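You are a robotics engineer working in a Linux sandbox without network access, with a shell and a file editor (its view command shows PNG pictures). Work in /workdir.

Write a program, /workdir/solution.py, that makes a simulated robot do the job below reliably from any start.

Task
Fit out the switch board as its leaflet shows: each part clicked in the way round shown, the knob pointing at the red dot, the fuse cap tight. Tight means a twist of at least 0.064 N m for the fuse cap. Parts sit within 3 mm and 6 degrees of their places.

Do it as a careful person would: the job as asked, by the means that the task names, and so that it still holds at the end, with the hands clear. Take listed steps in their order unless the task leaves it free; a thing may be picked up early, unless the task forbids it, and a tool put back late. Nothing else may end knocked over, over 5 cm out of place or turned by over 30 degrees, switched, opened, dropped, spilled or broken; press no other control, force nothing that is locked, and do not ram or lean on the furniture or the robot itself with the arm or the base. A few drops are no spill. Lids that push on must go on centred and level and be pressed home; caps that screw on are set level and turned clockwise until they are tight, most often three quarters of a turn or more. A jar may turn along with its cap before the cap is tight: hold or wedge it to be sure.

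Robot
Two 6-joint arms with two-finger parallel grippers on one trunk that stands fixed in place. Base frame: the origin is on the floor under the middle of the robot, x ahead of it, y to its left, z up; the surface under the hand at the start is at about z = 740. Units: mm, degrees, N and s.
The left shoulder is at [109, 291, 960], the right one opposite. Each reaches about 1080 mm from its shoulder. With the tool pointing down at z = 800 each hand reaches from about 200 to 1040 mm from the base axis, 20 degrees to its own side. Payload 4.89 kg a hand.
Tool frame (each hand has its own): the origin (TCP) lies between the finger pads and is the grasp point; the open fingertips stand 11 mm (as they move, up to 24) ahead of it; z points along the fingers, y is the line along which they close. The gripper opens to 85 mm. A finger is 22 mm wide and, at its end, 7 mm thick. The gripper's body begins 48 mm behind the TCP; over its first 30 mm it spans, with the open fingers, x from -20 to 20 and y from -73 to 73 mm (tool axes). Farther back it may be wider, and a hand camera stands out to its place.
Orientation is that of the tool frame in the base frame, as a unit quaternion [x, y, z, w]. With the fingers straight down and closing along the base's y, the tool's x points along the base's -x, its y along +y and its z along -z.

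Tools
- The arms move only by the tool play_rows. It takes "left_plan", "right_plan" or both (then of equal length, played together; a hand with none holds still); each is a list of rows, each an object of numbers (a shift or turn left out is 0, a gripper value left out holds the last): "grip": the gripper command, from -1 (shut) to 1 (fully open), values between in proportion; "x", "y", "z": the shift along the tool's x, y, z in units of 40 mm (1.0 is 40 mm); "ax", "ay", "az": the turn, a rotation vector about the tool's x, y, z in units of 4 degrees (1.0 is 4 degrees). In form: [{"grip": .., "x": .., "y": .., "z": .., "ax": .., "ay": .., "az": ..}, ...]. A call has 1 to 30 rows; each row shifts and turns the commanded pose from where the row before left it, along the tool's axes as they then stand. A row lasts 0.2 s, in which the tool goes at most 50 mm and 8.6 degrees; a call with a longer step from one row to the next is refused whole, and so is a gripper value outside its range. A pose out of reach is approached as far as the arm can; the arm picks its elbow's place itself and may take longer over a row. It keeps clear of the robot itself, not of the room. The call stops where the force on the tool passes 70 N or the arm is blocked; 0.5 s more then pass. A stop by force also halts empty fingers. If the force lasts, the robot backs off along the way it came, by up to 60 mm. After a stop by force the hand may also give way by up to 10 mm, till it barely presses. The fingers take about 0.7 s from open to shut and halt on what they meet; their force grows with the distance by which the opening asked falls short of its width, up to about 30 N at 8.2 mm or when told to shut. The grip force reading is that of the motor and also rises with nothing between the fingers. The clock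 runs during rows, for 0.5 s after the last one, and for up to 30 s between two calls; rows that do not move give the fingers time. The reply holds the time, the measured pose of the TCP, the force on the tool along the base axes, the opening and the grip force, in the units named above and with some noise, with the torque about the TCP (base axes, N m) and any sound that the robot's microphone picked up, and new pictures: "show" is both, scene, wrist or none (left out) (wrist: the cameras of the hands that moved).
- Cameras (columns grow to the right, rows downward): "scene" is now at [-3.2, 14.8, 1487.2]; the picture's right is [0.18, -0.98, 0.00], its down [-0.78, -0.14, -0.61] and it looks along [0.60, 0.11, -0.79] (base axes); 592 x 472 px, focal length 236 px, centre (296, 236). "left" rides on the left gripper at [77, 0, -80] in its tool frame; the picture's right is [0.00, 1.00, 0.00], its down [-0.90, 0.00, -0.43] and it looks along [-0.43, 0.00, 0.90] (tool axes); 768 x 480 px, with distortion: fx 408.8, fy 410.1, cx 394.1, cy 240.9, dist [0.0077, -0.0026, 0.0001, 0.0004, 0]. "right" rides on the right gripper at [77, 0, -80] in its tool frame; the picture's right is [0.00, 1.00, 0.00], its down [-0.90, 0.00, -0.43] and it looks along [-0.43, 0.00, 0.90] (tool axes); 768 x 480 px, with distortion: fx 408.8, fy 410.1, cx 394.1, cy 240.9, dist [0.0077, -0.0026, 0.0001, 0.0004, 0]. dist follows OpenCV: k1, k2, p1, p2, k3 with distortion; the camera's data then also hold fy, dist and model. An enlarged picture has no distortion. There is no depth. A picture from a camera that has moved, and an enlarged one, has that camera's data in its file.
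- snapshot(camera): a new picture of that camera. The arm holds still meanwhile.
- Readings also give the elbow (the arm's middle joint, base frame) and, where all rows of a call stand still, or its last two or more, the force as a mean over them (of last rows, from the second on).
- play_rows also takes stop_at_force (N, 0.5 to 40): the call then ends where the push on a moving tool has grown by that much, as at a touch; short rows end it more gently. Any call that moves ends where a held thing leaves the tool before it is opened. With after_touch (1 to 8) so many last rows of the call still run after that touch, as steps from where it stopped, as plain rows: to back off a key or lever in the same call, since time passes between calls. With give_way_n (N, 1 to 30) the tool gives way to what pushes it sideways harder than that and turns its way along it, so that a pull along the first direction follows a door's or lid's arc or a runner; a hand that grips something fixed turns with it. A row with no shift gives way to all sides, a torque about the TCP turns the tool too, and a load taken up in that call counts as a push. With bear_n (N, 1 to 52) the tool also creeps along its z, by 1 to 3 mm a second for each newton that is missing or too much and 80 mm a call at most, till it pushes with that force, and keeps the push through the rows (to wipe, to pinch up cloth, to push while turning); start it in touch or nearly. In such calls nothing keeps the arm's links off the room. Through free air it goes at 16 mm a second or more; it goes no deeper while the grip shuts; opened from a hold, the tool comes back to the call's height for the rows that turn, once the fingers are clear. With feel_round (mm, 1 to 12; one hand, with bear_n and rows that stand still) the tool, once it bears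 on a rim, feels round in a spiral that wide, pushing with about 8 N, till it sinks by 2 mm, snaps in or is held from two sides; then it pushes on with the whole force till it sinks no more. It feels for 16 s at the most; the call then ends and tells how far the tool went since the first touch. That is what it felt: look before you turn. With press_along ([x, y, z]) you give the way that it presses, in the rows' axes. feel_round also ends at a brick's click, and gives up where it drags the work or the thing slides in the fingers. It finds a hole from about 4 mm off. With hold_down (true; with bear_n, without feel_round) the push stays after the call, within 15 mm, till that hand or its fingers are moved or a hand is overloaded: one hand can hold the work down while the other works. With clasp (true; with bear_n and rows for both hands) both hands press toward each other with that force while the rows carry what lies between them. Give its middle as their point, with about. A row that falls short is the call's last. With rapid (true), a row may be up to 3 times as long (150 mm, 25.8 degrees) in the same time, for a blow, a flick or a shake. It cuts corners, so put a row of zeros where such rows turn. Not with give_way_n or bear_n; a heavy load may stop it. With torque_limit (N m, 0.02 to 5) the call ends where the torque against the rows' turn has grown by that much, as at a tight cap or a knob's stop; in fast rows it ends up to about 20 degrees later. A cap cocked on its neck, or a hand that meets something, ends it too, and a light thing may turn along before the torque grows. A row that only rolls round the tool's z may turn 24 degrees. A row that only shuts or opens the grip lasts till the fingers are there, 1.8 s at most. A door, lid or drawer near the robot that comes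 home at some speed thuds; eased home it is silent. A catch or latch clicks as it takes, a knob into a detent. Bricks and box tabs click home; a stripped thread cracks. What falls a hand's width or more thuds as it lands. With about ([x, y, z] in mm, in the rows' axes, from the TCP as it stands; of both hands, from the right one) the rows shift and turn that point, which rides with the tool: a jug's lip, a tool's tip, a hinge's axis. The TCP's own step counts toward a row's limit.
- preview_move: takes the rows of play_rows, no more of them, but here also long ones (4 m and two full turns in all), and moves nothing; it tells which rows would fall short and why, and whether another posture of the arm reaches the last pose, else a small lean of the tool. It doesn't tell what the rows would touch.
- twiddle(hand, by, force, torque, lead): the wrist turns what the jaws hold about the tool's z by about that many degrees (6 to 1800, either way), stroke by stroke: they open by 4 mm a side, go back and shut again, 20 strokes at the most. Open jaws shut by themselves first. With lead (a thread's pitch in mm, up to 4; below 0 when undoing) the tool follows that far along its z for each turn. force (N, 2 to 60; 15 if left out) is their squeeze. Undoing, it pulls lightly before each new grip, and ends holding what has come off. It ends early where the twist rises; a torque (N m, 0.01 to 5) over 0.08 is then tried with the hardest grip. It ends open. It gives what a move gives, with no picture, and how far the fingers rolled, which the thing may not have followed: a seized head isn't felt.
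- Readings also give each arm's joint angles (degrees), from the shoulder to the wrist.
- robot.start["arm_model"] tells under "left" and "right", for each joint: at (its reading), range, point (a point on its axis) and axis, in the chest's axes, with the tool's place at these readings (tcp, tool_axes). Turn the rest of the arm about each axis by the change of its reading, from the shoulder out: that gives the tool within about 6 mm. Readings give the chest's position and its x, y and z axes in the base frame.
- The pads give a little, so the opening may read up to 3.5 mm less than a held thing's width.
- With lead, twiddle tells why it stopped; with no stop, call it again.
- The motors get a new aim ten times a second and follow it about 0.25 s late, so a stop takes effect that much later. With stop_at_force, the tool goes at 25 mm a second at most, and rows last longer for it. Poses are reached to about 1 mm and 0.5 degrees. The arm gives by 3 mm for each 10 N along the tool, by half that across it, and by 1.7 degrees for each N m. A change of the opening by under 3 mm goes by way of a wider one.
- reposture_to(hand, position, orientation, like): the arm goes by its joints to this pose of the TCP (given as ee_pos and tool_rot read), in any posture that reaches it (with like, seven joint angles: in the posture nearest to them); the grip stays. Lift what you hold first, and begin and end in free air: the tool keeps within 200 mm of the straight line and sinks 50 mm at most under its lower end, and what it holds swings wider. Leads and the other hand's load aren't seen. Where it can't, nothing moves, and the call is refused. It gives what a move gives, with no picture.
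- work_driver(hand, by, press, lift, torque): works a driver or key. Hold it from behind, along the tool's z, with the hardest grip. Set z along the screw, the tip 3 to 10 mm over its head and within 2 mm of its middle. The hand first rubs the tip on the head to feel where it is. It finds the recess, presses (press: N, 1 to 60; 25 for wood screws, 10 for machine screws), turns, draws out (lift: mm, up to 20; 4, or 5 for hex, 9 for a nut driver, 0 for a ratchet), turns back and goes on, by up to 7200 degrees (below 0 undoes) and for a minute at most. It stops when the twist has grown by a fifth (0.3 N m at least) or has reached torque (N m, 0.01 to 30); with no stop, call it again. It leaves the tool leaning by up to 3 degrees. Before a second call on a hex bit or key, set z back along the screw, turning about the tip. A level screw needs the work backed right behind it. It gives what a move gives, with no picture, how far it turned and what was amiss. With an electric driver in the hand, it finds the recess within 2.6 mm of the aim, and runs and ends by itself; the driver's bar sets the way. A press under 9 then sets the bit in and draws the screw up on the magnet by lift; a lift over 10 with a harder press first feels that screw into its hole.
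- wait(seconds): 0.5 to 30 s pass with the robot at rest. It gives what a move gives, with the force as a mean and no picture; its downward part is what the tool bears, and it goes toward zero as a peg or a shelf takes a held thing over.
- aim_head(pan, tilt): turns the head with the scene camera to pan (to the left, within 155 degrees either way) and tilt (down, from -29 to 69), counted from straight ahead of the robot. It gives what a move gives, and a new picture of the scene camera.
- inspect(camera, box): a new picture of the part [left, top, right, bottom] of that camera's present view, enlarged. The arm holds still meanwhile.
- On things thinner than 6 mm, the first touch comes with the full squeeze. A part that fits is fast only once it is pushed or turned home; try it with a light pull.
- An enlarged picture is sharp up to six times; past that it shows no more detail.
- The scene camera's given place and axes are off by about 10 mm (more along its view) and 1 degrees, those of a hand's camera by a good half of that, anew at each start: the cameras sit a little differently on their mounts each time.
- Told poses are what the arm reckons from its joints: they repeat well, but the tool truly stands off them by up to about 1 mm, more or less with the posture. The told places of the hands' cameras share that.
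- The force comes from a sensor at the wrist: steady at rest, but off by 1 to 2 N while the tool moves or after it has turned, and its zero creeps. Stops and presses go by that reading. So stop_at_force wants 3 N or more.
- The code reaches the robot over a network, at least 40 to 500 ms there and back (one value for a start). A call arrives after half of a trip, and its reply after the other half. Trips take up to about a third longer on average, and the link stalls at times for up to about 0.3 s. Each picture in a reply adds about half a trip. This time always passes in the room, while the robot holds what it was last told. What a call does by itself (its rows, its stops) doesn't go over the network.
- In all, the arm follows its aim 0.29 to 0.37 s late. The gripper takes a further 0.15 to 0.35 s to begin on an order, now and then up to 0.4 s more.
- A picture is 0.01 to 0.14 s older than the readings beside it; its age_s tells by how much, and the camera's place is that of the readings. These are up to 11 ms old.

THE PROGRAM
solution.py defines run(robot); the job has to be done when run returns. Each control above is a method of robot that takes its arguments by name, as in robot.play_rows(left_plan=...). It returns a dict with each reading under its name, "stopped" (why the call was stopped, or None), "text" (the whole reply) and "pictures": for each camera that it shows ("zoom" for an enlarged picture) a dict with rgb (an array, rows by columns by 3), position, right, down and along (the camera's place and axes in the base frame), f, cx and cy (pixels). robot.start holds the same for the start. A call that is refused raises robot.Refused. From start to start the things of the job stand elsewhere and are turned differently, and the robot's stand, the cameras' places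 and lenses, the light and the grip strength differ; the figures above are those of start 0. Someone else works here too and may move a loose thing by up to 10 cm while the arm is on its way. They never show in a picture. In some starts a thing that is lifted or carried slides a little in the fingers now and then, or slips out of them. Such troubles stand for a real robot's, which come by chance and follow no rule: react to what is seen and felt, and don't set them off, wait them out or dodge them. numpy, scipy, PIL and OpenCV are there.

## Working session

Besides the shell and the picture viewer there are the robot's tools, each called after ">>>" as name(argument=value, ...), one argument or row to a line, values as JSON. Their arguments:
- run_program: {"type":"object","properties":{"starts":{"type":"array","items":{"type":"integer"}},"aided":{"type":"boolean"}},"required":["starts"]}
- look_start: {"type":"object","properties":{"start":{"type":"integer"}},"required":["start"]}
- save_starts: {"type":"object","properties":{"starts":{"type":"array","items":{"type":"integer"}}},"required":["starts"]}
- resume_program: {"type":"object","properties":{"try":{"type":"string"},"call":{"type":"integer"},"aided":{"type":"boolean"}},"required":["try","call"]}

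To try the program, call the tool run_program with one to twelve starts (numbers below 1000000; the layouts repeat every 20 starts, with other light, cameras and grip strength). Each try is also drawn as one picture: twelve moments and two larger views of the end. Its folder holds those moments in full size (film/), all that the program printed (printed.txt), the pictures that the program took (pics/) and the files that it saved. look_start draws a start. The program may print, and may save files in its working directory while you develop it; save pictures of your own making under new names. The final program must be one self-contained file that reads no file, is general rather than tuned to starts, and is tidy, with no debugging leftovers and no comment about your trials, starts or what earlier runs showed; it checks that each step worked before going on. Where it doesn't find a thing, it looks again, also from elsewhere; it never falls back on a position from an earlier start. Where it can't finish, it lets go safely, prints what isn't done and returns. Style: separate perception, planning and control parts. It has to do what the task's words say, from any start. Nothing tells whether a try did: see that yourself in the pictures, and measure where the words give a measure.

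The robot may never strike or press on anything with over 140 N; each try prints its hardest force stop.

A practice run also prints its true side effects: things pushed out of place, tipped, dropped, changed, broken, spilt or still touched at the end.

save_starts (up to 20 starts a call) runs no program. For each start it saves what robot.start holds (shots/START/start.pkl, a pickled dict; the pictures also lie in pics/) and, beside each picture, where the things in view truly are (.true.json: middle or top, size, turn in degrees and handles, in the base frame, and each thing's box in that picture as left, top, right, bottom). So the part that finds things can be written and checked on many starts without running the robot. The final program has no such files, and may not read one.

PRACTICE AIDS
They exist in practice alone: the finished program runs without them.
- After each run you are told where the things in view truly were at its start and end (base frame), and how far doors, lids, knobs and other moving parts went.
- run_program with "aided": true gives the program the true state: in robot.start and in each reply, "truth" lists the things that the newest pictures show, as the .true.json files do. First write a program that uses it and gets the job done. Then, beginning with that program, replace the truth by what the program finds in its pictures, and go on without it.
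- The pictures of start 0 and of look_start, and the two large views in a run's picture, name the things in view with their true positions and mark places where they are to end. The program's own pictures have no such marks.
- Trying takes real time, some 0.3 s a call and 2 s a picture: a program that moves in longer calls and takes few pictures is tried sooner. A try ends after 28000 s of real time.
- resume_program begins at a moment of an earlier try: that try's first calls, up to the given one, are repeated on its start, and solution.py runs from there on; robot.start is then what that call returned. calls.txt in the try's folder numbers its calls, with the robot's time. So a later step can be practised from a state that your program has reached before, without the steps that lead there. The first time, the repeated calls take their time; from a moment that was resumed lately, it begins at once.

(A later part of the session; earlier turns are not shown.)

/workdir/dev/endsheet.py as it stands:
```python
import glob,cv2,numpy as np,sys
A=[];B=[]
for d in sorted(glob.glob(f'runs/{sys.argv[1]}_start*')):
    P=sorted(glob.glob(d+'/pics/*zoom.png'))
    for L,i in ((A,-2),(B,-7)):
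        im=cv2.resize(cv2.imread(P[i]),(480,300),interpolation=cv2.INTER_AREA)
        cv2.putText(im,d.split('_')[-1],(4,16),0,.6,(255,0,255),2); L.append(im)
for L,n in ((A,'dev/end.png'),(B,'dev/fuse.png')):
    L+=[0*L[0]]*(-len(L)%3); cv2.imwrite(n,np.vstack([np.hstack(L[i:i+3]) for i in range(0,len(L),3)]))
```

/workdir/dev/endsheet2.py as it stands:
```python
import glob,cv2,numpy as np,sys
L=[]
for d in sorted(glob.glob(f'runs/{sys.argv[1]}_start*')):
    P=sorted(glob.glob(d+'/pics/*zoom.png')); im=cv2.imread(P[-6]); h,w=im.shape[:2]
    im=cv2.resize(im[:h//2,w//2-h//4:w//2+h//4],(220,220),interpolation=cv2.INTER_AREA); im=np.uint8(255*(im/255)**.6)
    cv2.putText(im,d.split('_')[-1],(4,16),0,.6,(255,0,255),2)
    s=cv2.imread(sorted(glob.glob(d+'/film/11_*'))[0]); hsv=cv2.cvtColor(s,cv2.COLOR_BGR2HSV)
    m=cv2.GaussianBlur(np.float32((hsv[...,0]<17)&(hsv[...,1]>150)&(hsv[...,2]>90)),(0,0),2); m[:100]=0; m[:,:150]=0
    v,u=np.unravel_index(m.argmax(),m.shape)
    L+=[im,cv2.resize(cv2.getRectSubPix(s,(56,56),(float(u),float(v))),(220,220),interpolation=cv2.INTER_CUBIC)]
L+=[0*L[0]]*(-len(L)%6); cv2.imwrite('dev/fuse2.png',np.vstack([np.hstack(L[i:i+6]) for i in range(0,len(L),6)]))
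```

>>> run_program(
  starts=[104,106,107,108,109,110,111,112,113,114],
)

```text
start 104: the program ran to its end; ended at 688 s after 334 calls; force stops 0; side effects: none; picture: runs/044_start104/film.png
truly, at the start (base frame, mm): mounting panel middle [764.0, -45.0, 768.0], turned -85.0 degrees; white fuse middle [633.0, -325.0, 760.0], turned -90.0 degrees; light switch middle [604.0, 314.0, 762.0], turned -5.0 degrees; light switch middle [530.0, 220.0, 758.0], turned -82.0 degrees; light switch middle [724.0, 267.0, 762.0], turned -90.0 degrees; light switch middle [705.0, 159.0, 762.0], turned -108.0 degrees; fan regulator middle [526.0, 124.0, 760.0], turned 79.0 degrees; fuse holder middle [820.0, 150.0, 763.0], turned 112.0 degrees; indicator lamp middle [919.0, 215.0, 757.0], turned 51.0 degrees; power switch middle [748.0, 222.0, 762.0], turned -78.0 degrees; socket module middle [591.0, 55.0, 756.0], turned -76.0 degrees; blank module middle [637.0, 202.0, 760.0], turned 74.0 degrees; fuse cap middle [544.0, -431.0, 749.0], turned -92.0 degrees; face plate middle [768.0, -325.0, 760.0], turned -90.0 degrees; regulator knob middle [539.0, -186.0, 747.0], turned -100.0 degrees; white parts tray middle [728.0, -325.0, 749.0], turned -90.0 degrees
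truly, at the end (base frame, mm): mounting panel middle [736.0, -37.0, 768.0], turned -87.0 degrees; light switch middle [772.0, -46.0, 793.0], turned -87.0 degrees; light switch middle [770.0, -24.0, 793.0], turned -87.0 degrees; light switch middle [769.0, -1.0, 793.0], turned -87.0 degrees; light switch middle [768.0, 21.0, 793.0], turned -87.0 degrees; fan regulator middle [773.0, -80.0, 795.0], turned -87.0 degrees; fuse holder middle [697.0, 17.0, 794.0], turned -87.0 degrees; indicator lamp middle [698.0, -5.0, 792.0], turned 93.0 degrees; power switch middle [700.0, -28.0, 793.0], turned -87.0 degrees; socket module middle [702.0, -61.0, 791.0], turned -87.0 degrees; blank module middle [704.0, -95.0, 791.0], turned 93.0 degrees; face plate middle [736.0, -37.0, 801.0], turned -86.0 degrees; regulator knob middle [773.0, -80.0, 815.0], turned -87.0 degrees; yellow cloth middle [668.0, -602.0, 759.0], its own corners [[765.0, -676.0, 741.0], [721.0, -581.0, 741.0], [555.0, -511.0, 741.0], [694.0, -598.0, 787.0]], 27% lying open; green duster middle [648.0, 504.0, 753.0], its own corners [[602.0, 444.0, 746.0], [615.0, 452.0, 753.0], [589.0, 469.0, 747.0], [645.0, 437.0, 753.0]], 29% lying open
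All parts are fitted, the fuse cap is tight and the knob points at the red dot.

start 106: the program ran to its end; ended at 731 s after 365 calls; force stops 0; side effects: none; picture: runs/044_start106/film.png
truly, at the start (base frame, mm): mounting panel middle [640.0, 63.0, 768.0], turned -88.0 degrees; white fuse middle [530.0, -215.0, 760.0], turned -96.0 degrees; light switch middle [518.0, 424.0, 762.0], turned -177.0 degrees; light switch middle [540.0, 313.0, 762.0], turned -90.0 degrees; light switch middle [624.0, 367.0, 762.0], turned -90.0 degrees; light switch middle [624.0, 260.0, 762.0], turned -90.0 degrees; fan regulator middle [710.0, 385.0, 764.0], turned -90.0 degrees; fuse holder middle [635.0, 413.0, 763.0], turned -106.0 degrees; indicator lamp middle [432.0, 255.0, 757.0], turned -40.0 degrees; power switch middle [624.0, 313.0, 762.0], turned -90.0 degrees; socket module middle [710.0, 295.0, 760.0], turned -90.0 degrees; blank module middle [660.0, 519.0, 756.0], turned 50.0 degrees; fuse cap middle [494.0, -318.0, 753.0], turned 82.0 degrees; face plate middle [644.0, -197.0, 757.0], turned -98.0 degrees; regulator knob middle [515.0, -136.0, 751.0], turned 27.0 degrees; white parts tray middle [625.0, -225.0, 749.0], turned -96.0 degrees
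truly, at the end (base frame, mm): mounting panel middle [639.0, 63.0, 768.0], turned -88.0 degrees; light switch middle [675.0, 53.0, 793.0], turned -88.0 degrees; light switch middle [673.0, 98.0, 793.0], turned -88.0 degrees; light switch middle [674.0, 76.0, 793.0], turned -88.0 degrees; light switch middle [672.0, 121.0, 793.0], turned -88.0 degrees; fan regulator middle [675.0, 20.0, 795.0], turned -88.0 degrees; fuse holder middle [602.0, 118.0, 794.0], turned -88.0 degrees; indicator lamp middle [603.0, 96.0, 792.0], turned -88.0 degrees; power switch middle [604.0, 73.0, 793.0], turned -88.0 degrees; socket module middle [605.0, 40.0, 791.0], turned -88.0 degrees; blank module middle [606.0, 6.0, 791.0], turned 92.0 degrees; fuse cap middle [602.0, 118.0, 816.0], turned -99.0 degrees; face plate middle [639.0, 63.0, 801.0], turned -88.0 degrees; regulator knob middle [675.0, 20.0, 814.0], turned -88.0 degrees; green duster middle [548.0, 604.0, 753.0], its own corners [[502.0, 544.0, 746.0], [515.0, 552.0, 753.0], [489.0, 569.0, 747.0], [545.0, 537.0, 753.0]], 29% lying open; yellow cloth middle [568.0, -502.0, 759.0], its own corners [[665.0, -576.0, 741.0], [621.0, -481.0, 741.0], [455.0, -411.0, 741.0], [594.0, -498.0, 787.0]], 27% lying open
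All parts are fitted, the fuse cap is tight and the knob points at the red dot.

start 107: the program ran to its end; ended at 746 s after 322 calls; force stops 0; side effects: none; picture: runs/044_start107/film.png
truly, at the start (base frame, mm): mounting panel middle [724.0, 70.0, 768.0], turned -92.0 degrees; white fuse middle [633.0, -225.0, 760.0], turned -90.0 degrees; light switch middle [695.0, 385.0, 762.0], turned 4.0 degrees; light switch middle [618.0, 327.0, 762.0], turned 102.0 degrees; light switch middle [805.0, 352.0, 762.0], turned 66.0 degrees; light switch middle [724.0, 260.0, 762.0], turned -90.0 degrees; fan regulator middle [532.0, 165.0, 760.0], turned 53.0 degrees; fuse holder middle [464.0, 311.0, 759.0], turned -15.0 degrees; indicator lamp middle [803.0, 534.0, 757.0], turned 34.0 degrees; power switch middle [711.0, 306.0, 762.0], turned 126.0 degrees; socket module middle [841.0, 264.0, 760.0], turned 90.0 degrees; blank module middle [780.0, 419.0, 760.0], turned -126.0 degrees; fuse cap middle [545.0, -318.0, 749.0], turned -56.0 degrees; face plate middle [802.0, -281.0, 760.0], turned -24.0 degrees; regulator knob middle [527.0, -115.0, 747.0], turned -42.0 degrees; white parts tray middle [728.0, 340.0, 747.0], turned -90.0 degrees
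truly, at the end (base frame, mm): mounting panel middle [724.0, 70.0, 768.0], turned -91.0 degrees; light switch middle [759.0, 58.0, 793.0], turned -91.0 degrees; light switch middle [760.0, 103.0, 793.0], turned -92.0 degrees; light switch middle [759.0, 80.0, 793.0], turned -92.0 degrees; light switch middle [761.0, 125.0, 793.0], turned -91.0 degrees; fan regulator middle [758.0, 24.0, 795.0], turned -91.0 degrees; fuse holder middle [690.0, 127.0, 794.0], turned -91.0 degrees; indicator lamp middle [690.0, 105.0, 792.0], turned 89.0 degrees; power switch middle [689.0, 82.0, 793.0], turned -91.0 degrees; socket module middle [688.0, 48.0, 791.0], turned -91.0 degrees; blank module middle [688.0, 15.0, 791.0], turned -91.0 degrees; fuse cap middle [690.0, 127.0, 816.0], turned 149.0 degrees; face plate middle [724.0, 70.0, 801.0], turned -91.0 degrees; regulator knob middle [758.0, 24.0, 815.0], turned -92.0 degrees; green duster middle [648.0, 604.0, 753.0], its own corners [[602.0, 544.0, 746.0], [615.0, 552.0, 753.0], [589.0, 569.0, 747.0], [645.0, 537.0, 753.0]], 29% lying open; yellow cloth middle [668.0, -502.0, 759.0], its own corners [[765.0, -576.0, 741.0], [721.0, -481.0, 741.0], [555.0, -411.0, 741.0], [694.0, -498.0, 787.0]], 27% lying open
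All parts are fitted, the fuse cap is tight and the knob points at the red dot.

start 108: the program ran to its end; ended at 648 s after 340 calls; force stops 0; side effects: none; picture: runs/044_start108/film.png
truly, at the start (base frame, mm): mounting panel middle [732.0, 7.0, 768.0], turned -93.0 degrees; white fuse middle [633.0, -275.0, 760.0], turned -90.0 degrees; light switch middle [640.0, 370.0, 762.0], turned -90.0 degrees; light switch middle [638.0, 281.0, 762.0], turned 25.0 degrees; light switch middle [750.0, 316.0, 762.0], turned -5.0 degrees; light switch middle [783.0, 200.0, 762.0], turned 157.0 degrees; fan regulator middle [656.0, 443.0, 760.0], turned -138.0 degrees; fuse holder middle [995.0, 268.0, 759.0], turned 174.0 degrees; indicator lamp middle [475.0, 151.0, 757.0], turned -92.0 degrees; power switch middle [724.0, 263.0, 762.0], turned -90.0 degrees; socket module middle [525.0, 340.0, 756.0], turned 172.0 degrees; blank module middle [554.0, 166.0, 756.0], turned -33.0 degrees; fuse cap middle [534.0, -366.0, 749.0], turned 126.0 degrees; face plate middle [842.0, -334.0, 760.0], turned -150.0 degrees; regulator knob middle [492.0, -134.0, 747.0], turned 163.0 degrees; white parts tray middle [728.0, -275.0, 749.0], turned -90.0 degrees
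truly, at the end (base frame, mm): mounting panel middle [732.0, 7.0, 768.0], turned -93.0 degrees; light switch middle [767.0, -6.0, 793.0], turned -93.0 degrees; light switch middle [769.0, 39.0, 793.0], turned -93.0 degrees; light switch middle [768.0, 17.0, 793.0], turned -92.0 degrees; light switch middle [771.0, 61.0, 793.0], turned -93.0 degrees; fan regulator middle [765.0, -40.0, 795.0], turned -93.0 degrees; fuse holder middle [700.0, 65.0, 794.0], turned -93.0 degrees; indicator lamp middle [699.0, 42.0, 792.0], turned -93.0 degrees; power switch middle [698.0, 20.0, 793.0], turned -93.0 degrees; socket module middle [696.0, -14.0, 791.0], turned -93.0 degrees; blank module middle [695.0, -48.0, 791.0], turned -93.0 degrees; fuse cap middle [700.0, 65.0, 816.0], turned -58.0 degrees; face plate middle [732.0, 7.0, 801.0], turned -93.0 degrees; regulator knob middle [765.0, -40.0, 815.0], turned -93.0 degrees; green duster middle [648.0, 554.0, 753.0], its own corners [[602.0, 494.0, 746.0], [615.0, 502.0, 753.0], [589.0, 519.0, 747.0], [645.0, 487.0, 753.0]], 29% lying open; yellow cloth middle [668.0, -552.0, 759.0], its own corners [[765.0, -626.0, 741.0], [721.0, -531.0, 741.0], [555.0, -461.0, 741.0], [694.0, -548.0, 787.0]], 27% lying open
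All parts are fitted, the fuse cap is tight and the knob points at the red dot.

start 109: the program ran to its end; ended at 724 s after 331 calls; force stops 0; side effects: none; picture: runs/044_start109/film.png
truly, at the start (base frame, mm): mounting panel middle [634.0, -88.0, 768.0], turned -89.0 degrees; white fuse middle [502.0, -397.0, 760.0], turned -97.0 degrees; light switch middle [362.0, 195.0, 758.0], turned 134.0 degrees; light switch middle [428.0, 139.0, 758.0], turned 29.0 degrees; light switch middle [624.0, 217.0, 762.0], turned -90.0 degrees; light switch middle [600.0, 120.0, 762.0], turned 103.0 degrees; fan regulator middle [710.0, 235.0, 764.0], turned -90.0 degrees; fuse holder middle [427.0, 0.0, 759.0], turned -104.0 degrees; indicator lamp middle [662.0, 149.0, 761.0], turned 12.0 degrees; power switch middle [590.0, 169.0, 762.0], turned 110.0 degrees; socket module middle [860.0, 282.0, 756.0], turned -4.0 degrees; blank module middle [679.0, 386.0, 756.0], turned 41.0 degrees; fuse cap middle [479.0, -492.0, 753.0], turned 173.0 degrees; face plate middle [636.0, -413.0, 760.0], turned -97.0 degrees; regulator knob middle [421.0, -207.0, 747.0], turned 6.0 degrees; white parts tray middle [628.0, 190.0, 747.0], turned -90.0 degrees
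truly, at the end (base frame, mm): mounting panel middle [634.0, -88.0, 768.0], turned -89.0 degrees; light switch middle [669.0, -99.0, 793.0], turned -90.0 degrees; light switch middle [669.0, -76.0, 793.0], turned -89.0 degrees; light switch middle [669.0, -54.0, 793.0], turned -89.0 degrees; light switch middle [668.0, -31.0, 793.0], turned -89.0 degrees; fan regulator middle [669.0, -133.0, 795.0], turned -90.0 degrees; indicator lamp middle [599.0, -55.0, 792.0], turned 91.0 degrees; power switch middle [599.0, -77.0, 793.0], turned -89.0 degrees; socket module middle [599.0, -111.0, 791.0], turned -89.0 degrees; blank module middle [600.0, -144.0, 791.0], turned 91.0 degrees; fuse cap middle [598.0, -32.0, 816.0], turned -11.0 degrees; face plate middle [634.0, -88.0, 801.0], turned -89.0 degrees; regulator knob middle [669.0, -133.0, 815.0], turned -89.0 degrees; yellow cloth middle [568.0, -652.0, 759.0], its own corners [[665.0, -726.0, 741.0], [621.0, -631.0, 741.0], [455.0, -561.0, 741.0], [594.0, -648.0, 787.0]], 27% lying open; green duster middle [548.0, 454.0, 753.0], its own corners [[502.0, 394.0, 746.0], [515.0, 402.0, 753.0], [489.0, 419.0, 747.0], [545.0, 387.0, 753.0]], 29% lying open; white parts tray middle [596.0, -408.0, 749.0], turned -97.0 degrees
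Looking again because the indicator lamp is not where it was seen.
All parts are fitted, the fuse cap is tight and the knob points at the red dot.

start 110: the program ran to its end; ended at 778 s after 334 calls; force stops 0; side effects: none; picture: runs/044_start110/film.png
truly, at the start (base frame, mm): mounting panel middle [778.0, 73.0, 768.0], turned -91.0 degrees; white fuse middle [685.0, -228.0, 760.0], turned -90.0 degrees; light switch middle [677.0, 421.0, 762.0], turned -168.0 degrees; light switch middle [687.0, 345.0, 762.0], turned 10.0 degrees; light switch middle [774.0, 367.0, 762.0], turned -90.0 degrees; light switch middle [774.0, 260.0, 762.0], turned -90.0 degrees; fan regulator middle [954.0, 387.0, 760.0], turned -117.0 degrees; fuse holder middle [711.0, 280.0, 763.0], turned -41.0 degrees; indicator lamp middle [514.0, 236.0, 757.0], turned -12.0 degrees; power switch middle [774.0, 313.0, 762.0], turned -90.0 degrees; socket module middle [862.0, 405.0, 760.0], turned 81.0 degrees; blank module middle [800.0, 434.0, 760.0], turned 75.0 degrees; fuse cap middle [506.0, -253.0, 749.0], turned 127.0 degrees; face plate middle [820.0, -228.0, 760.0], turned -90.0 degrees; regulator knob middle [536.0, -79.0, 747.0], turned 153.0 degrees; white parts tray middle [778.0, 340.0, 747.0], turned -90.0 degrees
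truly, at the end (base frame, mm): mounting panel middle [686.0, 40.0, 768.0], turned -92.0 degrees; light switch middle [721.0, 28.0, 793.0], turned -92.0 degrees; light switch middle [723.0, 73.0, 793.0], turned -92.0 degrees; light switch middle [722.0, 50.0, 793.0], turned -92.0 degrees; light switch middle [724.0, 95.0, 793.0], turned -92.0 degrees; fan regulator middle [720.0, -6.0, 795.0], turned -92.0 degrees; fuse holder middle [653.0, 98.0, 794.0], turned -92.0 degrees; indicator lamp middle [653.0, 75.0, 792.0], turned -92.0 degrees; power switch middle [652.0, 53.0, 793.0], turned -92.0 degrees; socket module middle [651.0, 19.0, 791.0], turned -92.0 degrees; blank module middle [650.0, -15.0, 791.0], turned 88.0 degrees; fuse cap middle [653.0, 98.0, 816.0], turned -47.0 degrees; face plate middle [686.0, 40.0, 801.0], turned -92.0 degrees; regulator knob middle [720.0, -6.0, 815.0], turned -92.0 degrees; green duster middle [698.0, 604.0, 753.0], its own corners [[652.0, 544.0, 746.0], [665.0, 552.0, 753.0], [639.0, 569.0, 747.0], [695.0, 537.0, 753.0]], 29% lying open; yellow cloth middle [718.0, -502.0, 759.0], its own corners [[815.0, -576.0, 741.0], [771.0, -481.0, 741.0], [605.0, -411.0, 741.0], [744.0, -498.0, 787.0]], 27% lying open
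Looking again because the face plate slipped from the grip.
All parts are fitted, the fuse cap is tight and the knob points at the red dot.

start 111: the program ran to its end; ended at 726 s after 357 calls; force stops 0; side effects: none; picture: runs/044_start111/film.png
truly, at the start (base frame, mm): mounting panel middle [531.0, 18.0, 768.0], turned -172.0 degrees; white fuse middle [533.0, -275.0, 760.0], turned -90.0 degrees; light switch middle [533.0, 442.0, 751.0], turned 86.0 degrees; light switch middle [460.0, 329.0, 758.0], turned -175.0 degrees; light switch middle [591.0, 319.0, 762.0], turned -172.0 degrees; light switch middle [604.0, 198.0, 762.0], turned -96.0 degrees; fan regulator middle [645.0, 444.0, 760.0], turned 11.0 degrees; fuse holder middle [723.0, 28.0, 759.0], turned 69.0 degrees; indicator lamp middle [647.0, 344.0, 761.0], turned -132.0 degrees; power switch middle [624.0, 263.0, 762.0], turned -90.0 degrees; socket module middle [873.0, 317.0, 756.0], turned -65.0 degrees; blank module middle [676.0, 237.0, 760.0], turned -172.0 degrees; fuse cap middle [514.0, -425.0, 749.0], turned 14.0 degrees; face plate middle [643.0, -288.0, 760.0], turned -89.0 degrees; regulator knob middle [512.0, -233.0, 751.0], turned 121.0 degrees; white parts tray middle [628.0, 290.0, 747.0], turned -90.0 degrees
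truly, at the end (base frame, mm): mounting panel middle [530.0, 18.0, 768.0], turned -172.0 degrees; light switch middle [524.0, -18.0, 793.0], turned -172.0 degrees; light switch middle [546.0, -15.0, 793.0], turned -172.0 degrees; light switch middle [568.0, -11.0, 793.0], turned -172.0 degrees; light switch middle [591.0, -9.0, 793.0], turned -173.0 degrees; fan regulator middle [490.0, -23.0, 795.0], turned -172.0 degrees; fuse holder middle [581.0, 61.0, 794.0], turned -172.0 degrees; indicator lamp middle [559.0, 57.0, 792.0], turned -172.0 degrees; power switch middle [536.0, 55.0, 793.0], turned -172.0 degrees; socket module middle [503.0, 50.0, 791.0], turned -172.0 degrees; blank module middle [470.0, 45.0, 791.0], turned -172.0 degrees; fuse cap middle [581.0, 61.0, 816.0], turned -172.0 degrees; face plate middle [530.0, 18.0, 801.0], turned -172.0 degrees; regulator knob middle [490.0, -23.0, 815.0], turned -172.0 degrees; green duster middle [548.0, 554.0, 753.0], its own corners [[502.0, 494.0, 746.0], [515.0, 502.0, 753.0], [489.0, 519.0, 747.0], [545.0, 487.0, 753.0]], 29% lying open; yellow cloth middle [568.0, -552.0, 759.0], its own corners [[665.0, -626.0, 741.0], [621.0, -531.0, 741.0], [455.0, -461.0, 741.0], [594.0, -548.0, 787.0]], 27% lying open
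Looking again because the light switch is not where it was seen.
All parts are fitted, the fuse cap is tight and the knob points at the red dot.

start 112: the program ran to its end; ended at 655 s after 321 calls; force stops 0; side effects: none; picture: runs/044_start112/film.png
truly, at the start (base frame, mm): mounting panel middle [714.0, 56.0, 768.0], turned -94.0 degrees; white fuse middle [583.0, -225.0, 760.0], turned -90.0 degrees; light switch middle [625.0, 491.0, 758.0], turned 86.0 degrees; light switch middle [563.0, 325.0, 762.0], turned 35.0 degrees; light switch middle [674.0, 367.0, 762.0], turned -90.0 degrees; light switch middle [674.0, 260.0, 762.0], turned -90.0 degrees; fan regulator middle [757.0, 485.0, 760.0], turned -12.0 degrees; fuse holder middle [558.0, 94.0, 759.0], turned -143.0 degrees; indicator lamp middle [693.0, 421.0, 761.0], turned -151.0 degrees; power switch middle [674.0, 313.0, 762.0], turned -90.0 degrees; socket module middle [787.0, 318.0, 760.0], turned 8.0 degrees; blank module middle [435.0, 226.0, 756.0], turned 155.0 degrees; fuse cap middle [446.0, -317.0, 749.0], turned -23.0 degrees; face plate middle [788.0, -274.0, 760.0], turned 91.0 degrees; regulator knob middle [587.0, -186.0, 751.0], turned 56.0 degrees; white parts tray middle [678.0, -225.0, 749.0], turned -90.0 degrees
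truly, at the end (base frame, mm): mounting panel middle [714.0, 55.0, 768.0], turned -94.0 degrees; light switch middle [749.0, 42.0, 793.0], turned -94.0 degrees; light switch middle [752.0, 87.0, 793.0], turned -94.0 degrees; light switch middle [750.0, 64.0, 793.0], turned -94.0 degrees; light switch middle [753.0, 109.0, 793.0], turned -94.0 degrees; fan regulator middle [746.0, 8.0, 795.0], turned -94.0 degrees; fuse holder middle [683.0, 114.0, 794.0], turned -94.0 degrees; indicator lamp middle [682.0, 91.0, 792.0], turned -94.0 degrees; power switch middle [680.0, 69.0, 793.0], turned -94.0 degrees; socket module middle [678.0, 35.0, 791.0], turned -94.0 degrees; blank module middle [676.0, 2.0, 791.0], turned 86.0 degrees; fuse cap middle [683.0, 114.0, 816.0], turned 153.0 degrees; face plate middle [714.0, 55.0, 801.0], turned 86.0 degrees; regulator knob middle [746.0, 8.0, 815.0], turned -94.0 degrees; green duster middle [598.0, 604.0, 753.0], its own corners [[552.0, 544.0, 746.0], [565.0, 552.0, 753.0], [539.0, 569.0, 747.0], [595.0, 537.0, 753.0]], 29% lying open; yellow cloth middle [618.0, -502.0, 759.0], its own corners [[715.0, -576.0, 741.0], [671.0, -481.0, 741.0], [505.0, -411.0, 741.0], [644.0, -498.0, 787.0]], 27% lying open
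All parts are fitted, the fuse cap is tight and the knob points at the red dot.

start 113: the program ran to its end; ended at 711 s after 329 calls; force stops 0; side effects: none; picture: runs/044_start113/film.png
truly, at the start (base frame, mm): mounting panel middle [622.0, 55.0, 768.0], turned -91.0 degrees; light switch middle [410.0, 371.0, 758.0], turned 85.0 degrees; light switch middle [569.0, 317.0, 762.0], turned 28.0 degrees; light switch middle [646.0, 359.0, 762.0], turned -106.0 degrees; light switch middle [602.0, 248.0, 762.0], turned -83.0 degrees; fan regulator middle [386.0, 305.0, 760.0], turned -168.0 degrees; fuse holder middle [742.0, 306.0, 763.0], turned 50.0 degrees; indicator lamp middle [466.0, 167.0, 757.0], turned 102.0 degrees; power switch middle [624.0, 313.0, 762.0], turned -90.0 degrees; socket module middle [481.0, 493.0, 756.0], turned 78.0 degrees; blank module middle [688.0, 289.0, 760.0], turned -10.0 degrees; fuse cap middle [549.0, -313.0, 753.0], turned -76.0 degrees; face plate middle [724.0, -310.0, 760.0], turned -99.0 degrees; regulator knob middle [530.0, -193.0, 751.0], turned -54.0 degrees; white parts tray middle [624.0, -239.0, 749.0], turned -92.0 degrees; white parts tray middle [628.0, 340.0, 747.0], turned -90.0 degrees
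truly, at the end (base frame, mm): mounting panel middle [622.0, 55.0, 768.0], turned -91.0 degrees; light switch middle [657.0, 43.0, 793.0], turned -91.0 degrees; light switch middle [657.0, 88.0, 793.0], turned -91.0 degrees; light switch middle [657.0, 65.0, 793.0], turned -91.0 degrees; light switch middle [658.0, 110.0, 793.0], turned -91.0 degrees; fan regulator middle [656.0, 9.0, 795.0], turned -91.0 degrees; fuse holder middle [588.0, 112.0, 794.0], turned -91.0 degrees; indicator lamp middle [588.0, 89.0, 792.0], turned 89.0 degrees; power switch middle [587.0, 67.0, 793.0], turned -91.0 degrees; socket module middle [586.0, 33.0, 791.0], turned -92.0 degrees; blank module middle [586.0, -1.0, 791.0], turned -91.0 degrees; fuse cap middle [588.0, 112.0, 816.0], turned 111.0 degrees; face plate middle [622.0, 55.0, 801.0], turned -91.0 degrees; regulator knob middle [656.0, 9.0, 815.0], turned -90.0 degrees; green duster middle [548.0, 604.0, 753.0], its own corners [[502.0, 544.0, 746.0], [515.0, 552.0, 753.0], [489.0, 569.0, 747.0], [545.0, 537.0, 753.0]], 29% lying open; yellow cloth middle [569.0, -501.0, 759.0], its own corners [[665.0, -575.0, 741.0], [621.0, -481.0, 741.0], [455.0, -411.0, 741.0], [594.0, -497.0, 787.0]], 27% lying open
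All parts are fitted, the fuse cap is tight and the knob points at the red dot.

start 114: the program ran to its end; ended at 777 s after 366 calls; force stops 0; side effects: none; picture: runs/044_start114/film.png
truly, at the start (base frame, mm): mounting panel middle [736.0, -74.0, 768.0], turned -1.0 degrees; white fuse middle [633.0, -325.0, 760.0], turned -90.0 degrees; light switch middle [625.0, 311.0, 762.0], turned 52.0 degrees; light switch middle [537.0, 211.0, 758.0], turned -61.0 degrees; light switch middle [724.0, 267.0, 762.0], turned -90.0 degrees; light switch middle [724.0, 160.0, 762.0], turned -90.0 degrees; fan regulator middle [441.0, 291.0, 760.0], turned 118.0 degrees; fuse holder middle [565.0, -74.0, 759.0], turned 176.0 degrees; indicator lamp middle [724.0, 81.0, 751.0], turned 107.0 degrees; power switch middle [713.0, 211.0, 762.0], turned 172.0 degrees; socket module middle [520.0, 98.0, 756.0], turned -94.0 degrees; blank module middle [761.0, 392.0, 756.0], turned 57.0 degrees; fuse cap middle [595.0, -474.0, 749.0], turned -6.0 degrees; face plate middle [795.0, -386.0, 760.0], turned -77.0 degrees; regulator knob middle [502.0, -237.0, 747.0], turned -29.0 degrees; white parts tray middle [728.0, -325.0, 749.0], turned -90.0 degrees
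truly, at the end (base frame, mm): mounting panel middle [736.0, -74.0, 768.0], turned -1.0 degrees; light switch middle [747.0, -39.0, 793.0], turned -1.0 degrees; light switch middle [725.0, -38.0, 793.0], turned -1.0 degrees; light switch middle [702.0, -39.0, 793.0], turned -1.0 degrees; light switch middle [680.0, -38.0, 793.0], turned -1.0 degrees; fan regulator middle [781.0, -40.0, 795.0], turned 0.0 degrees; fuse holder middle [679.0, -108.0, 794.0], turned -1.0 degrees; indicator lamp middle [701.0, -108.0, 792.0], turned 0.0 degrees; power switch middle [724.0, -109.0, 793.0], turned -1.0 degrees; socket module middle [758.0, -109.0, 791.0], turned -1.0 degrees; blank module middle [791.0, -110.0, 791.0], turned -1.0 degrees; fuse cap middle [679.0, -108.0, 816.0], turned 168.0 degrees; face plate middle [736.0, -74.0, 801.0], turned -1.0 degrees; regulator knob middle [781.0, -40.0, 815.0], turned -1.0 degrees; yellow cloth middle [668.0, -602.0, 759.0], its own corners [[765.0, -676.0, 741.0], [721.0, -581.0, 741.0], [555.0, -511.0, 741.0], [694.0, -598.0, 787.0]], 27% lying open; green duster middle [648.0, 504.0, 753.0], its own corners [[602.0, 444.0, 746.0], [615.0, 452.0, 753.0], [589.0, 469.0, 747.0], [645.0, 437.0, 753.0]], 29% lying open
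All parts are fitted, the fuse cap is tight and the knob points at the red dot.
```

```bash
cd /workdir && cmp solution.py dev/final_044.py && python3 dev/endsheet.py 044; python3 dev/endsheet2.py 044; ls runs | grep 044; ls runs/044_start110; cat runs/044_start110/printed.txt
```

```text
044_start104
044_start106
044_start107
044_start108
044_start109
044_start110
044_start111
044_start112
044_start113
044_start114
calls.txt
film
film.png
pics
printed.txt
solution.py
Looking again because the face plate slipped from the grip.
All parts are fitted, the fuse cap is tight and the knob points at the red dot.
```

View /workdir/dev/end.png

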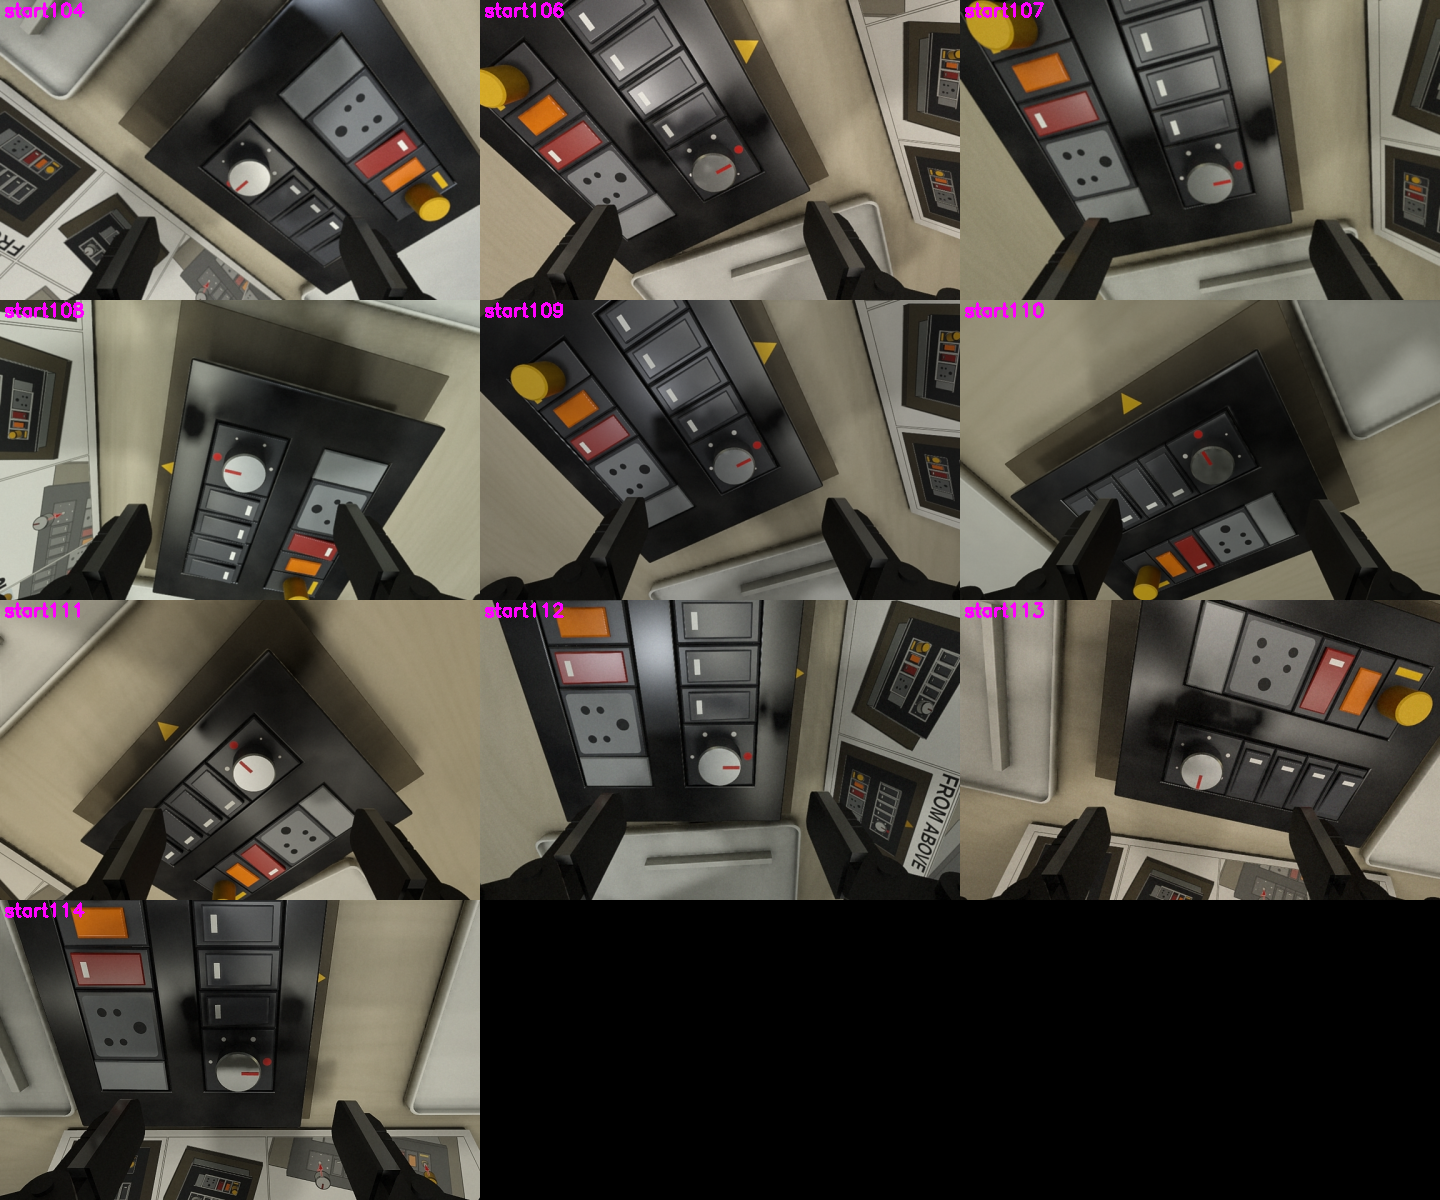

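View /workdir/dev/fuse2.png

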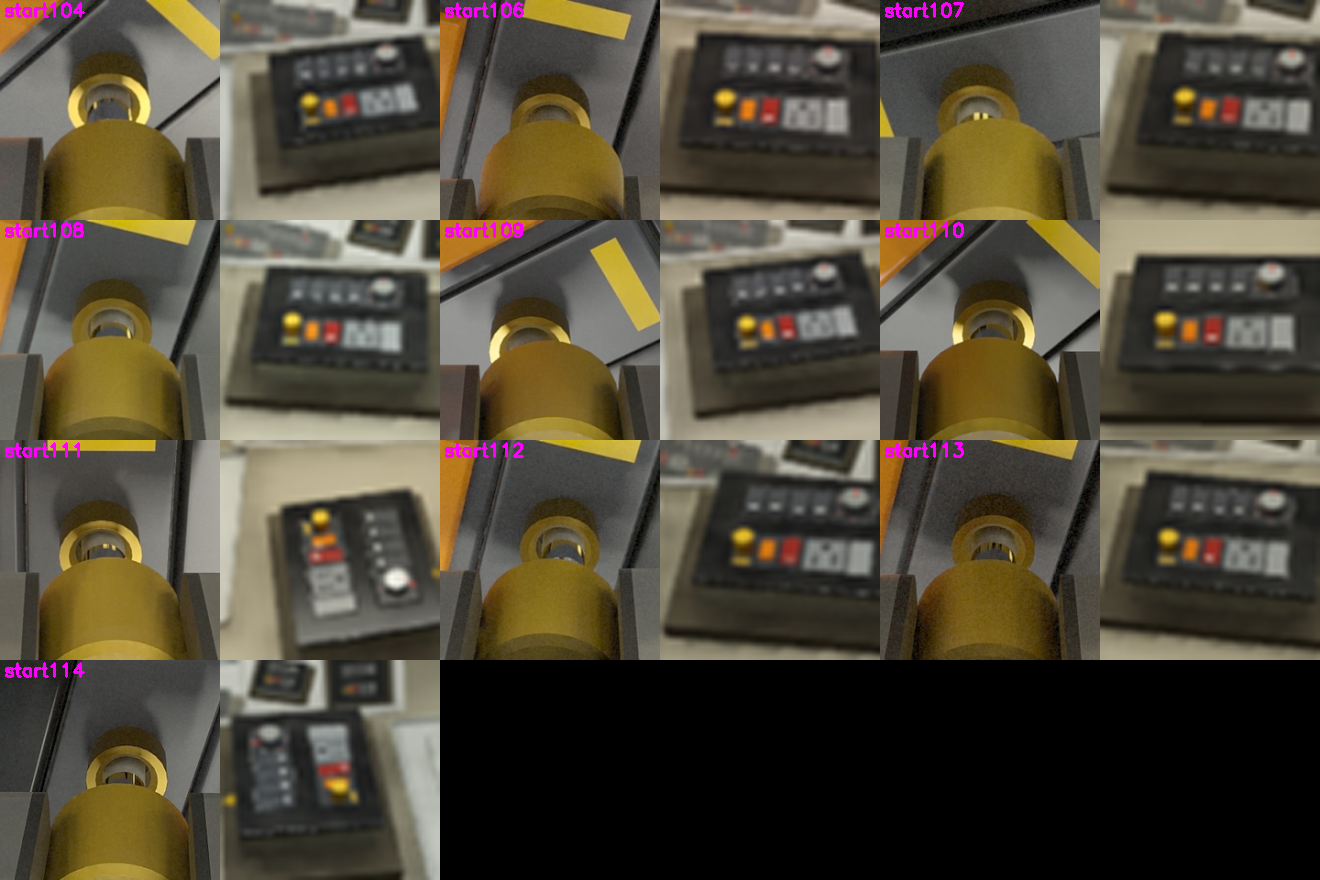

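View /workdir/runs/044_start110/film.png

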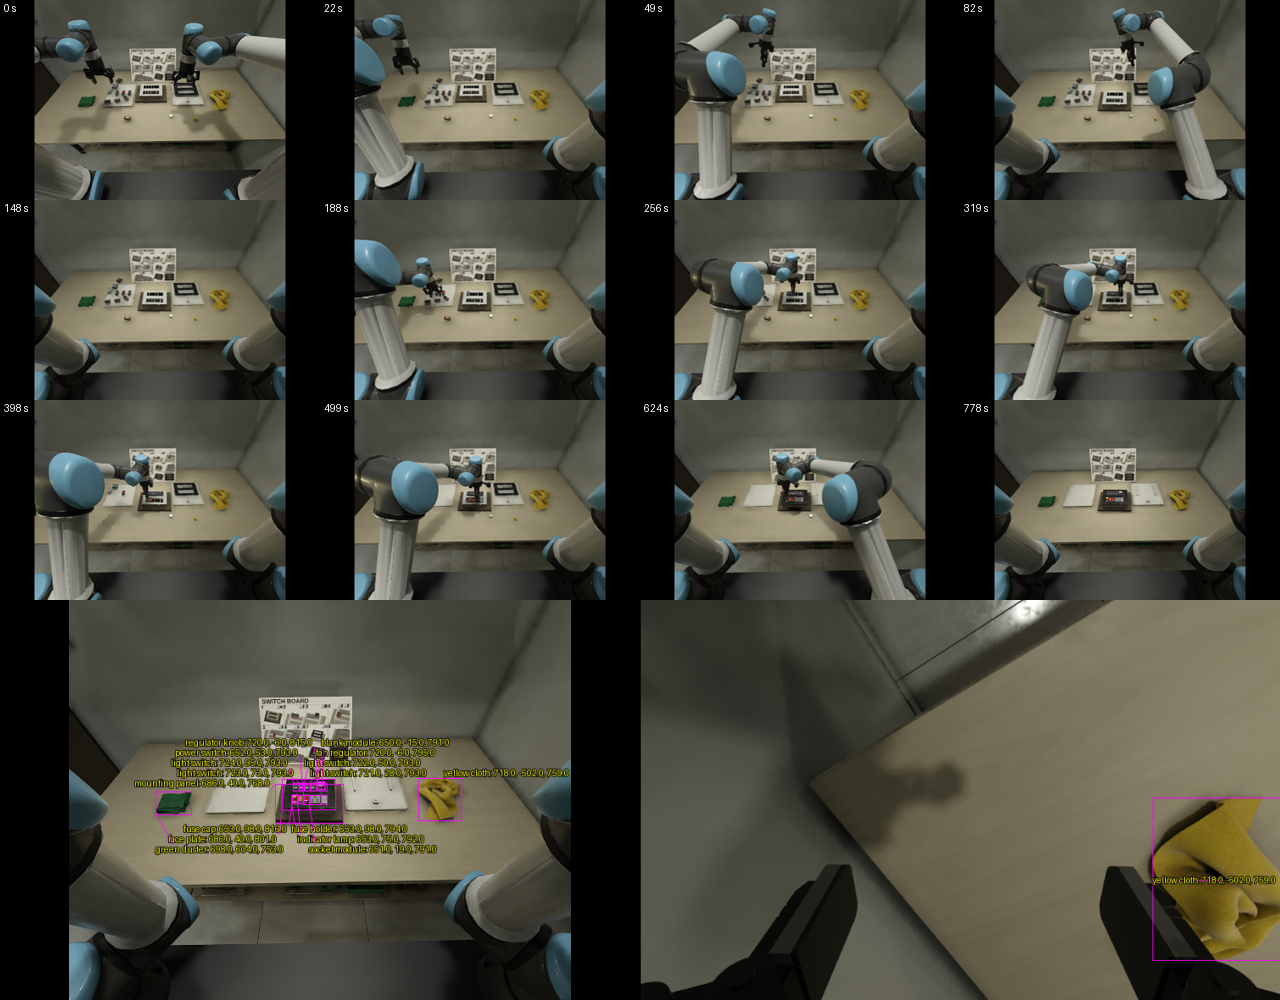

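View /workdir/runs/044_start104/film.png

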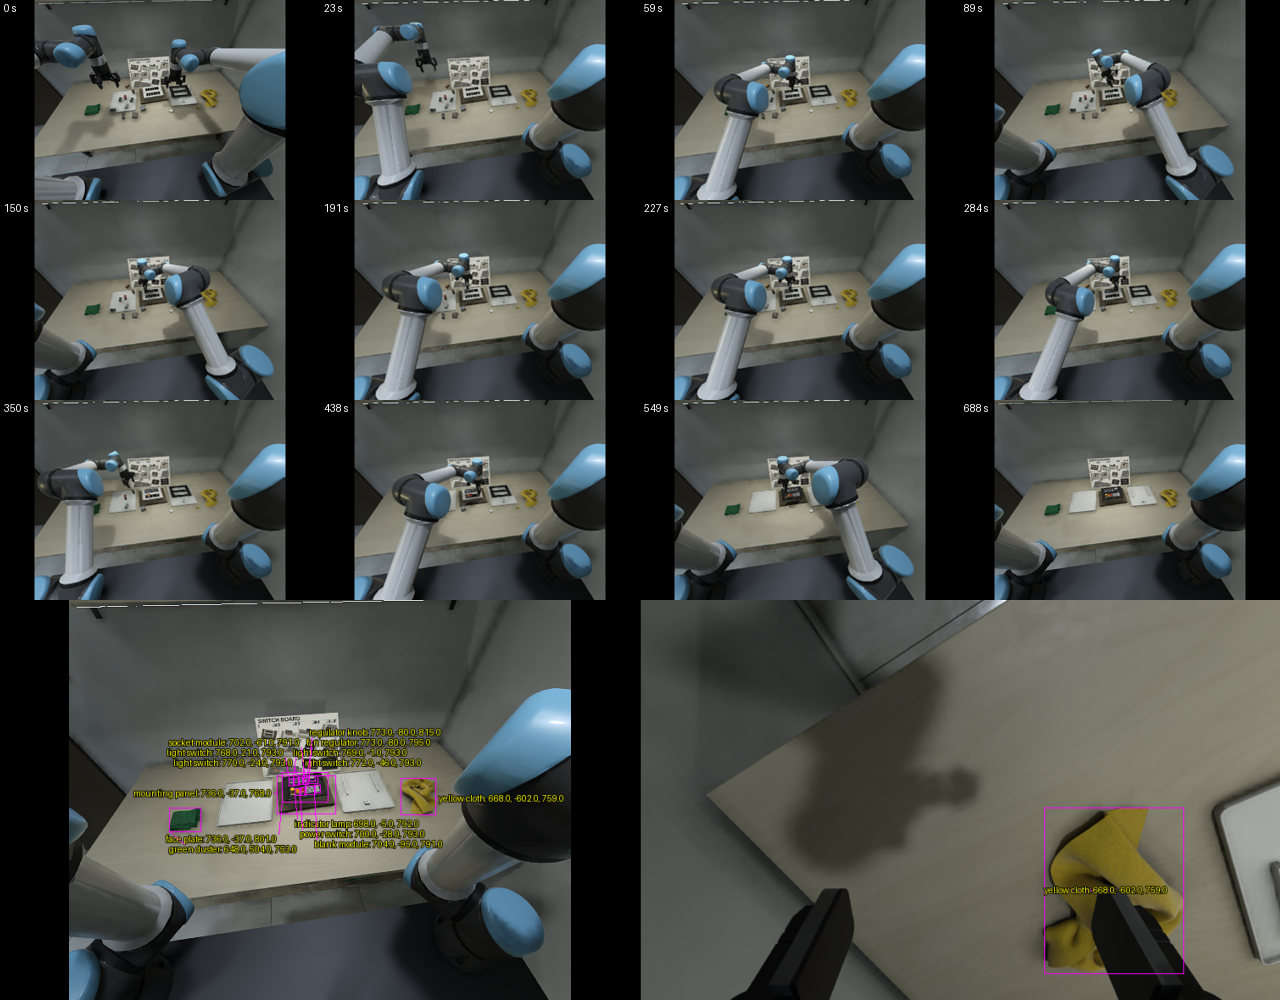

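```bash
cd /workdir && cat dev/endsheet2.py; ls runs/044_start109/pics | grep png | tail -30; echo; ls runs/044_start104/pics | grep png | head -40; head -30 runs/044_start104/calls.txt | cut -c1-200; echo; sed -n 1,40p runs/044_start110/calls.txt | cut -c1-200
```

```text
import glob,cv2,numpy as np,sys
L=[]
for d in sorted(glob.glob(f'runs/{sys.argv[1]}_start*')):
    P=sorted(glob.glob(d+'/pics/*zoom.png')); im=cv2.imread(P[-6]); h,w=im.shape[:2]
    im=cv2.resize(im[:h//2,w//2-h//4:w//2+h//4],(220,220),interpolation=cv2.INTER_AREA); im=np.uint8(255*(im/255)**.6)
    cv2.putText(im,d.split('_')[-1],(4,16),0,.6,(255,0,255),2)
    s=cv2.imread(sorted(glob.glob(d+'/film/11_*'))[0]); hsv=cv2.cvtColor(s,cv2.COLOR_BGR2HSV)
    m=cv2.GaussianBlur(np.float32((hsv[...,0]<17)&(hsv[...,1]>150)&(hsv[...,2]>90)),(0,0),2); m[:100]=0; m[:,:150]=0
    v,u=np.unravel_index(m.argmax(),m.shape)
    L+=[im,cv2.resize(cv2.getRectSubPix(s,(56,56),(float(u),float(v))),(220,220),interpolation=cv2.INTER_CUBIC)]
L+=[0*L[0]]*(-len(L)%6); cv2.imwrite('dev/fuse2.png',np.vstack([np.hstack(L[i:i+6]) for i in range(0,len(L),6)]))
178_zoom.png
181_zoom.png
184_zoom.png
190_zoom.png
191_zoom.png
203_zoom.png
210_zoom.png
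211_zoom.png
223_zoom.png
229_zoom.png
230_zoom.png
242_zoom.png
249_zoom.png
250_zoom.png
262_zoom.png
269_zoom.png
270_zoom.png
283_zoom.png
289_zoom.png
301_zoom.png
307_zoom.png
308_zoom.png
320_zoom.png
326_zoom.png
327_zoom.png
350_zoom.png
356_zoom.png
357_zoom.png
370_zoom.png
371_zoom.png

000_left.png
000_right.png
000_scene.png
003_zoom.png
006_zoom.png
008_zoom.png
011_zoom.png
013_zoom.png
017_zoom.png
019_zoom.png
022_zoom.png
024_zoom.png
026_zoom.png
029_zoom.png
031_zoom.png
034_zoom.png
036_zoom.png
039_zoom.png
041_zoom.png
048_zoom.png
051_zoom.png
053_zoom.png
056_zoom.png
058_zoom.png
061_zoom.png
067_zoom.png
074_zoom.png
075_zoom.png
090_zoom.png
097_zoom.png
098_zoom.png
110_zoom.png
117_zoom.png
118_zoom.png
131_zoom.png
138_zoom.png
139_zoom.png
151_zoom.png
158_zoom.png
159_zoom.png
1 3.2 s play_rows
2 4.9 s play_rows
3 5.0 s inspect
4 7.1 s play_rows
5 7.3 s inspect
6 9.0 s play_rows
7 9.1 s inspect
8 11.2 s play_rows
9 11.4 s inspect
10 13.3 s play_rows
11 13.4 s inspect
12 16.7 s play_rows
13 19.3 s play_rows
14 19.5 s inspect
15 21.6 s play_rows
16 21.7 s inspect
17 23.4 s play_rows
18 23.5 s inspect
19 25.6 s play_rows
20 25.8 s inspect
21 27.7 s play_rows
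22 27.8 s inspect
23 34.2 s play_rows
24 34.4 s inspect
25 38.1 s play_rows
26 38.2 s inspect
27 41.9 s play_rows
28 42.1 s inspect
29 44.2 s play_rows
30 44.3 s inspect

1 3.0 s play_rows
2 4.8 s play_rows
3 5.1 s inspect
4 7.6 s play_rows
5 7.9 s inspect
6 10.1 s play_rows
7 10.5 s inspect
8 12.9 s play_rows
9 13.3 s inspect
10 15.5 s play_rows
11 15.9 s inspect
12 19.5 s play_rows
13 22.4 s play_rows
14 22.7 s inspect
15 25.1 s play_rows
16 25.5 s inspect
17 27.5 s play_rows
18 27.9 s inspect
19 30.4 s play_rows
20 30.8 s inspect
21 33.0 s play_rows
22 33.4 s inspect
23 40.1 s play_rows
24 40.5 s inspect
25 44.6 s play_rows
26 45.0 s inspect
27 49.0 s play_rows
28 49.5 s inspect
29 52.1 s play_rows
30 52.5 s inspect
31 56.5 s play_rows
32 56.9 s inspect
33 60.9 s play_rows
34 61.3 s inspect
35 68.4 s play_rows
36 71.8 s play_rows
37 77.3 s play_rows
38 82.0 s play_rows
39 82.4 s inspect
40 86.5 s play_rows
```

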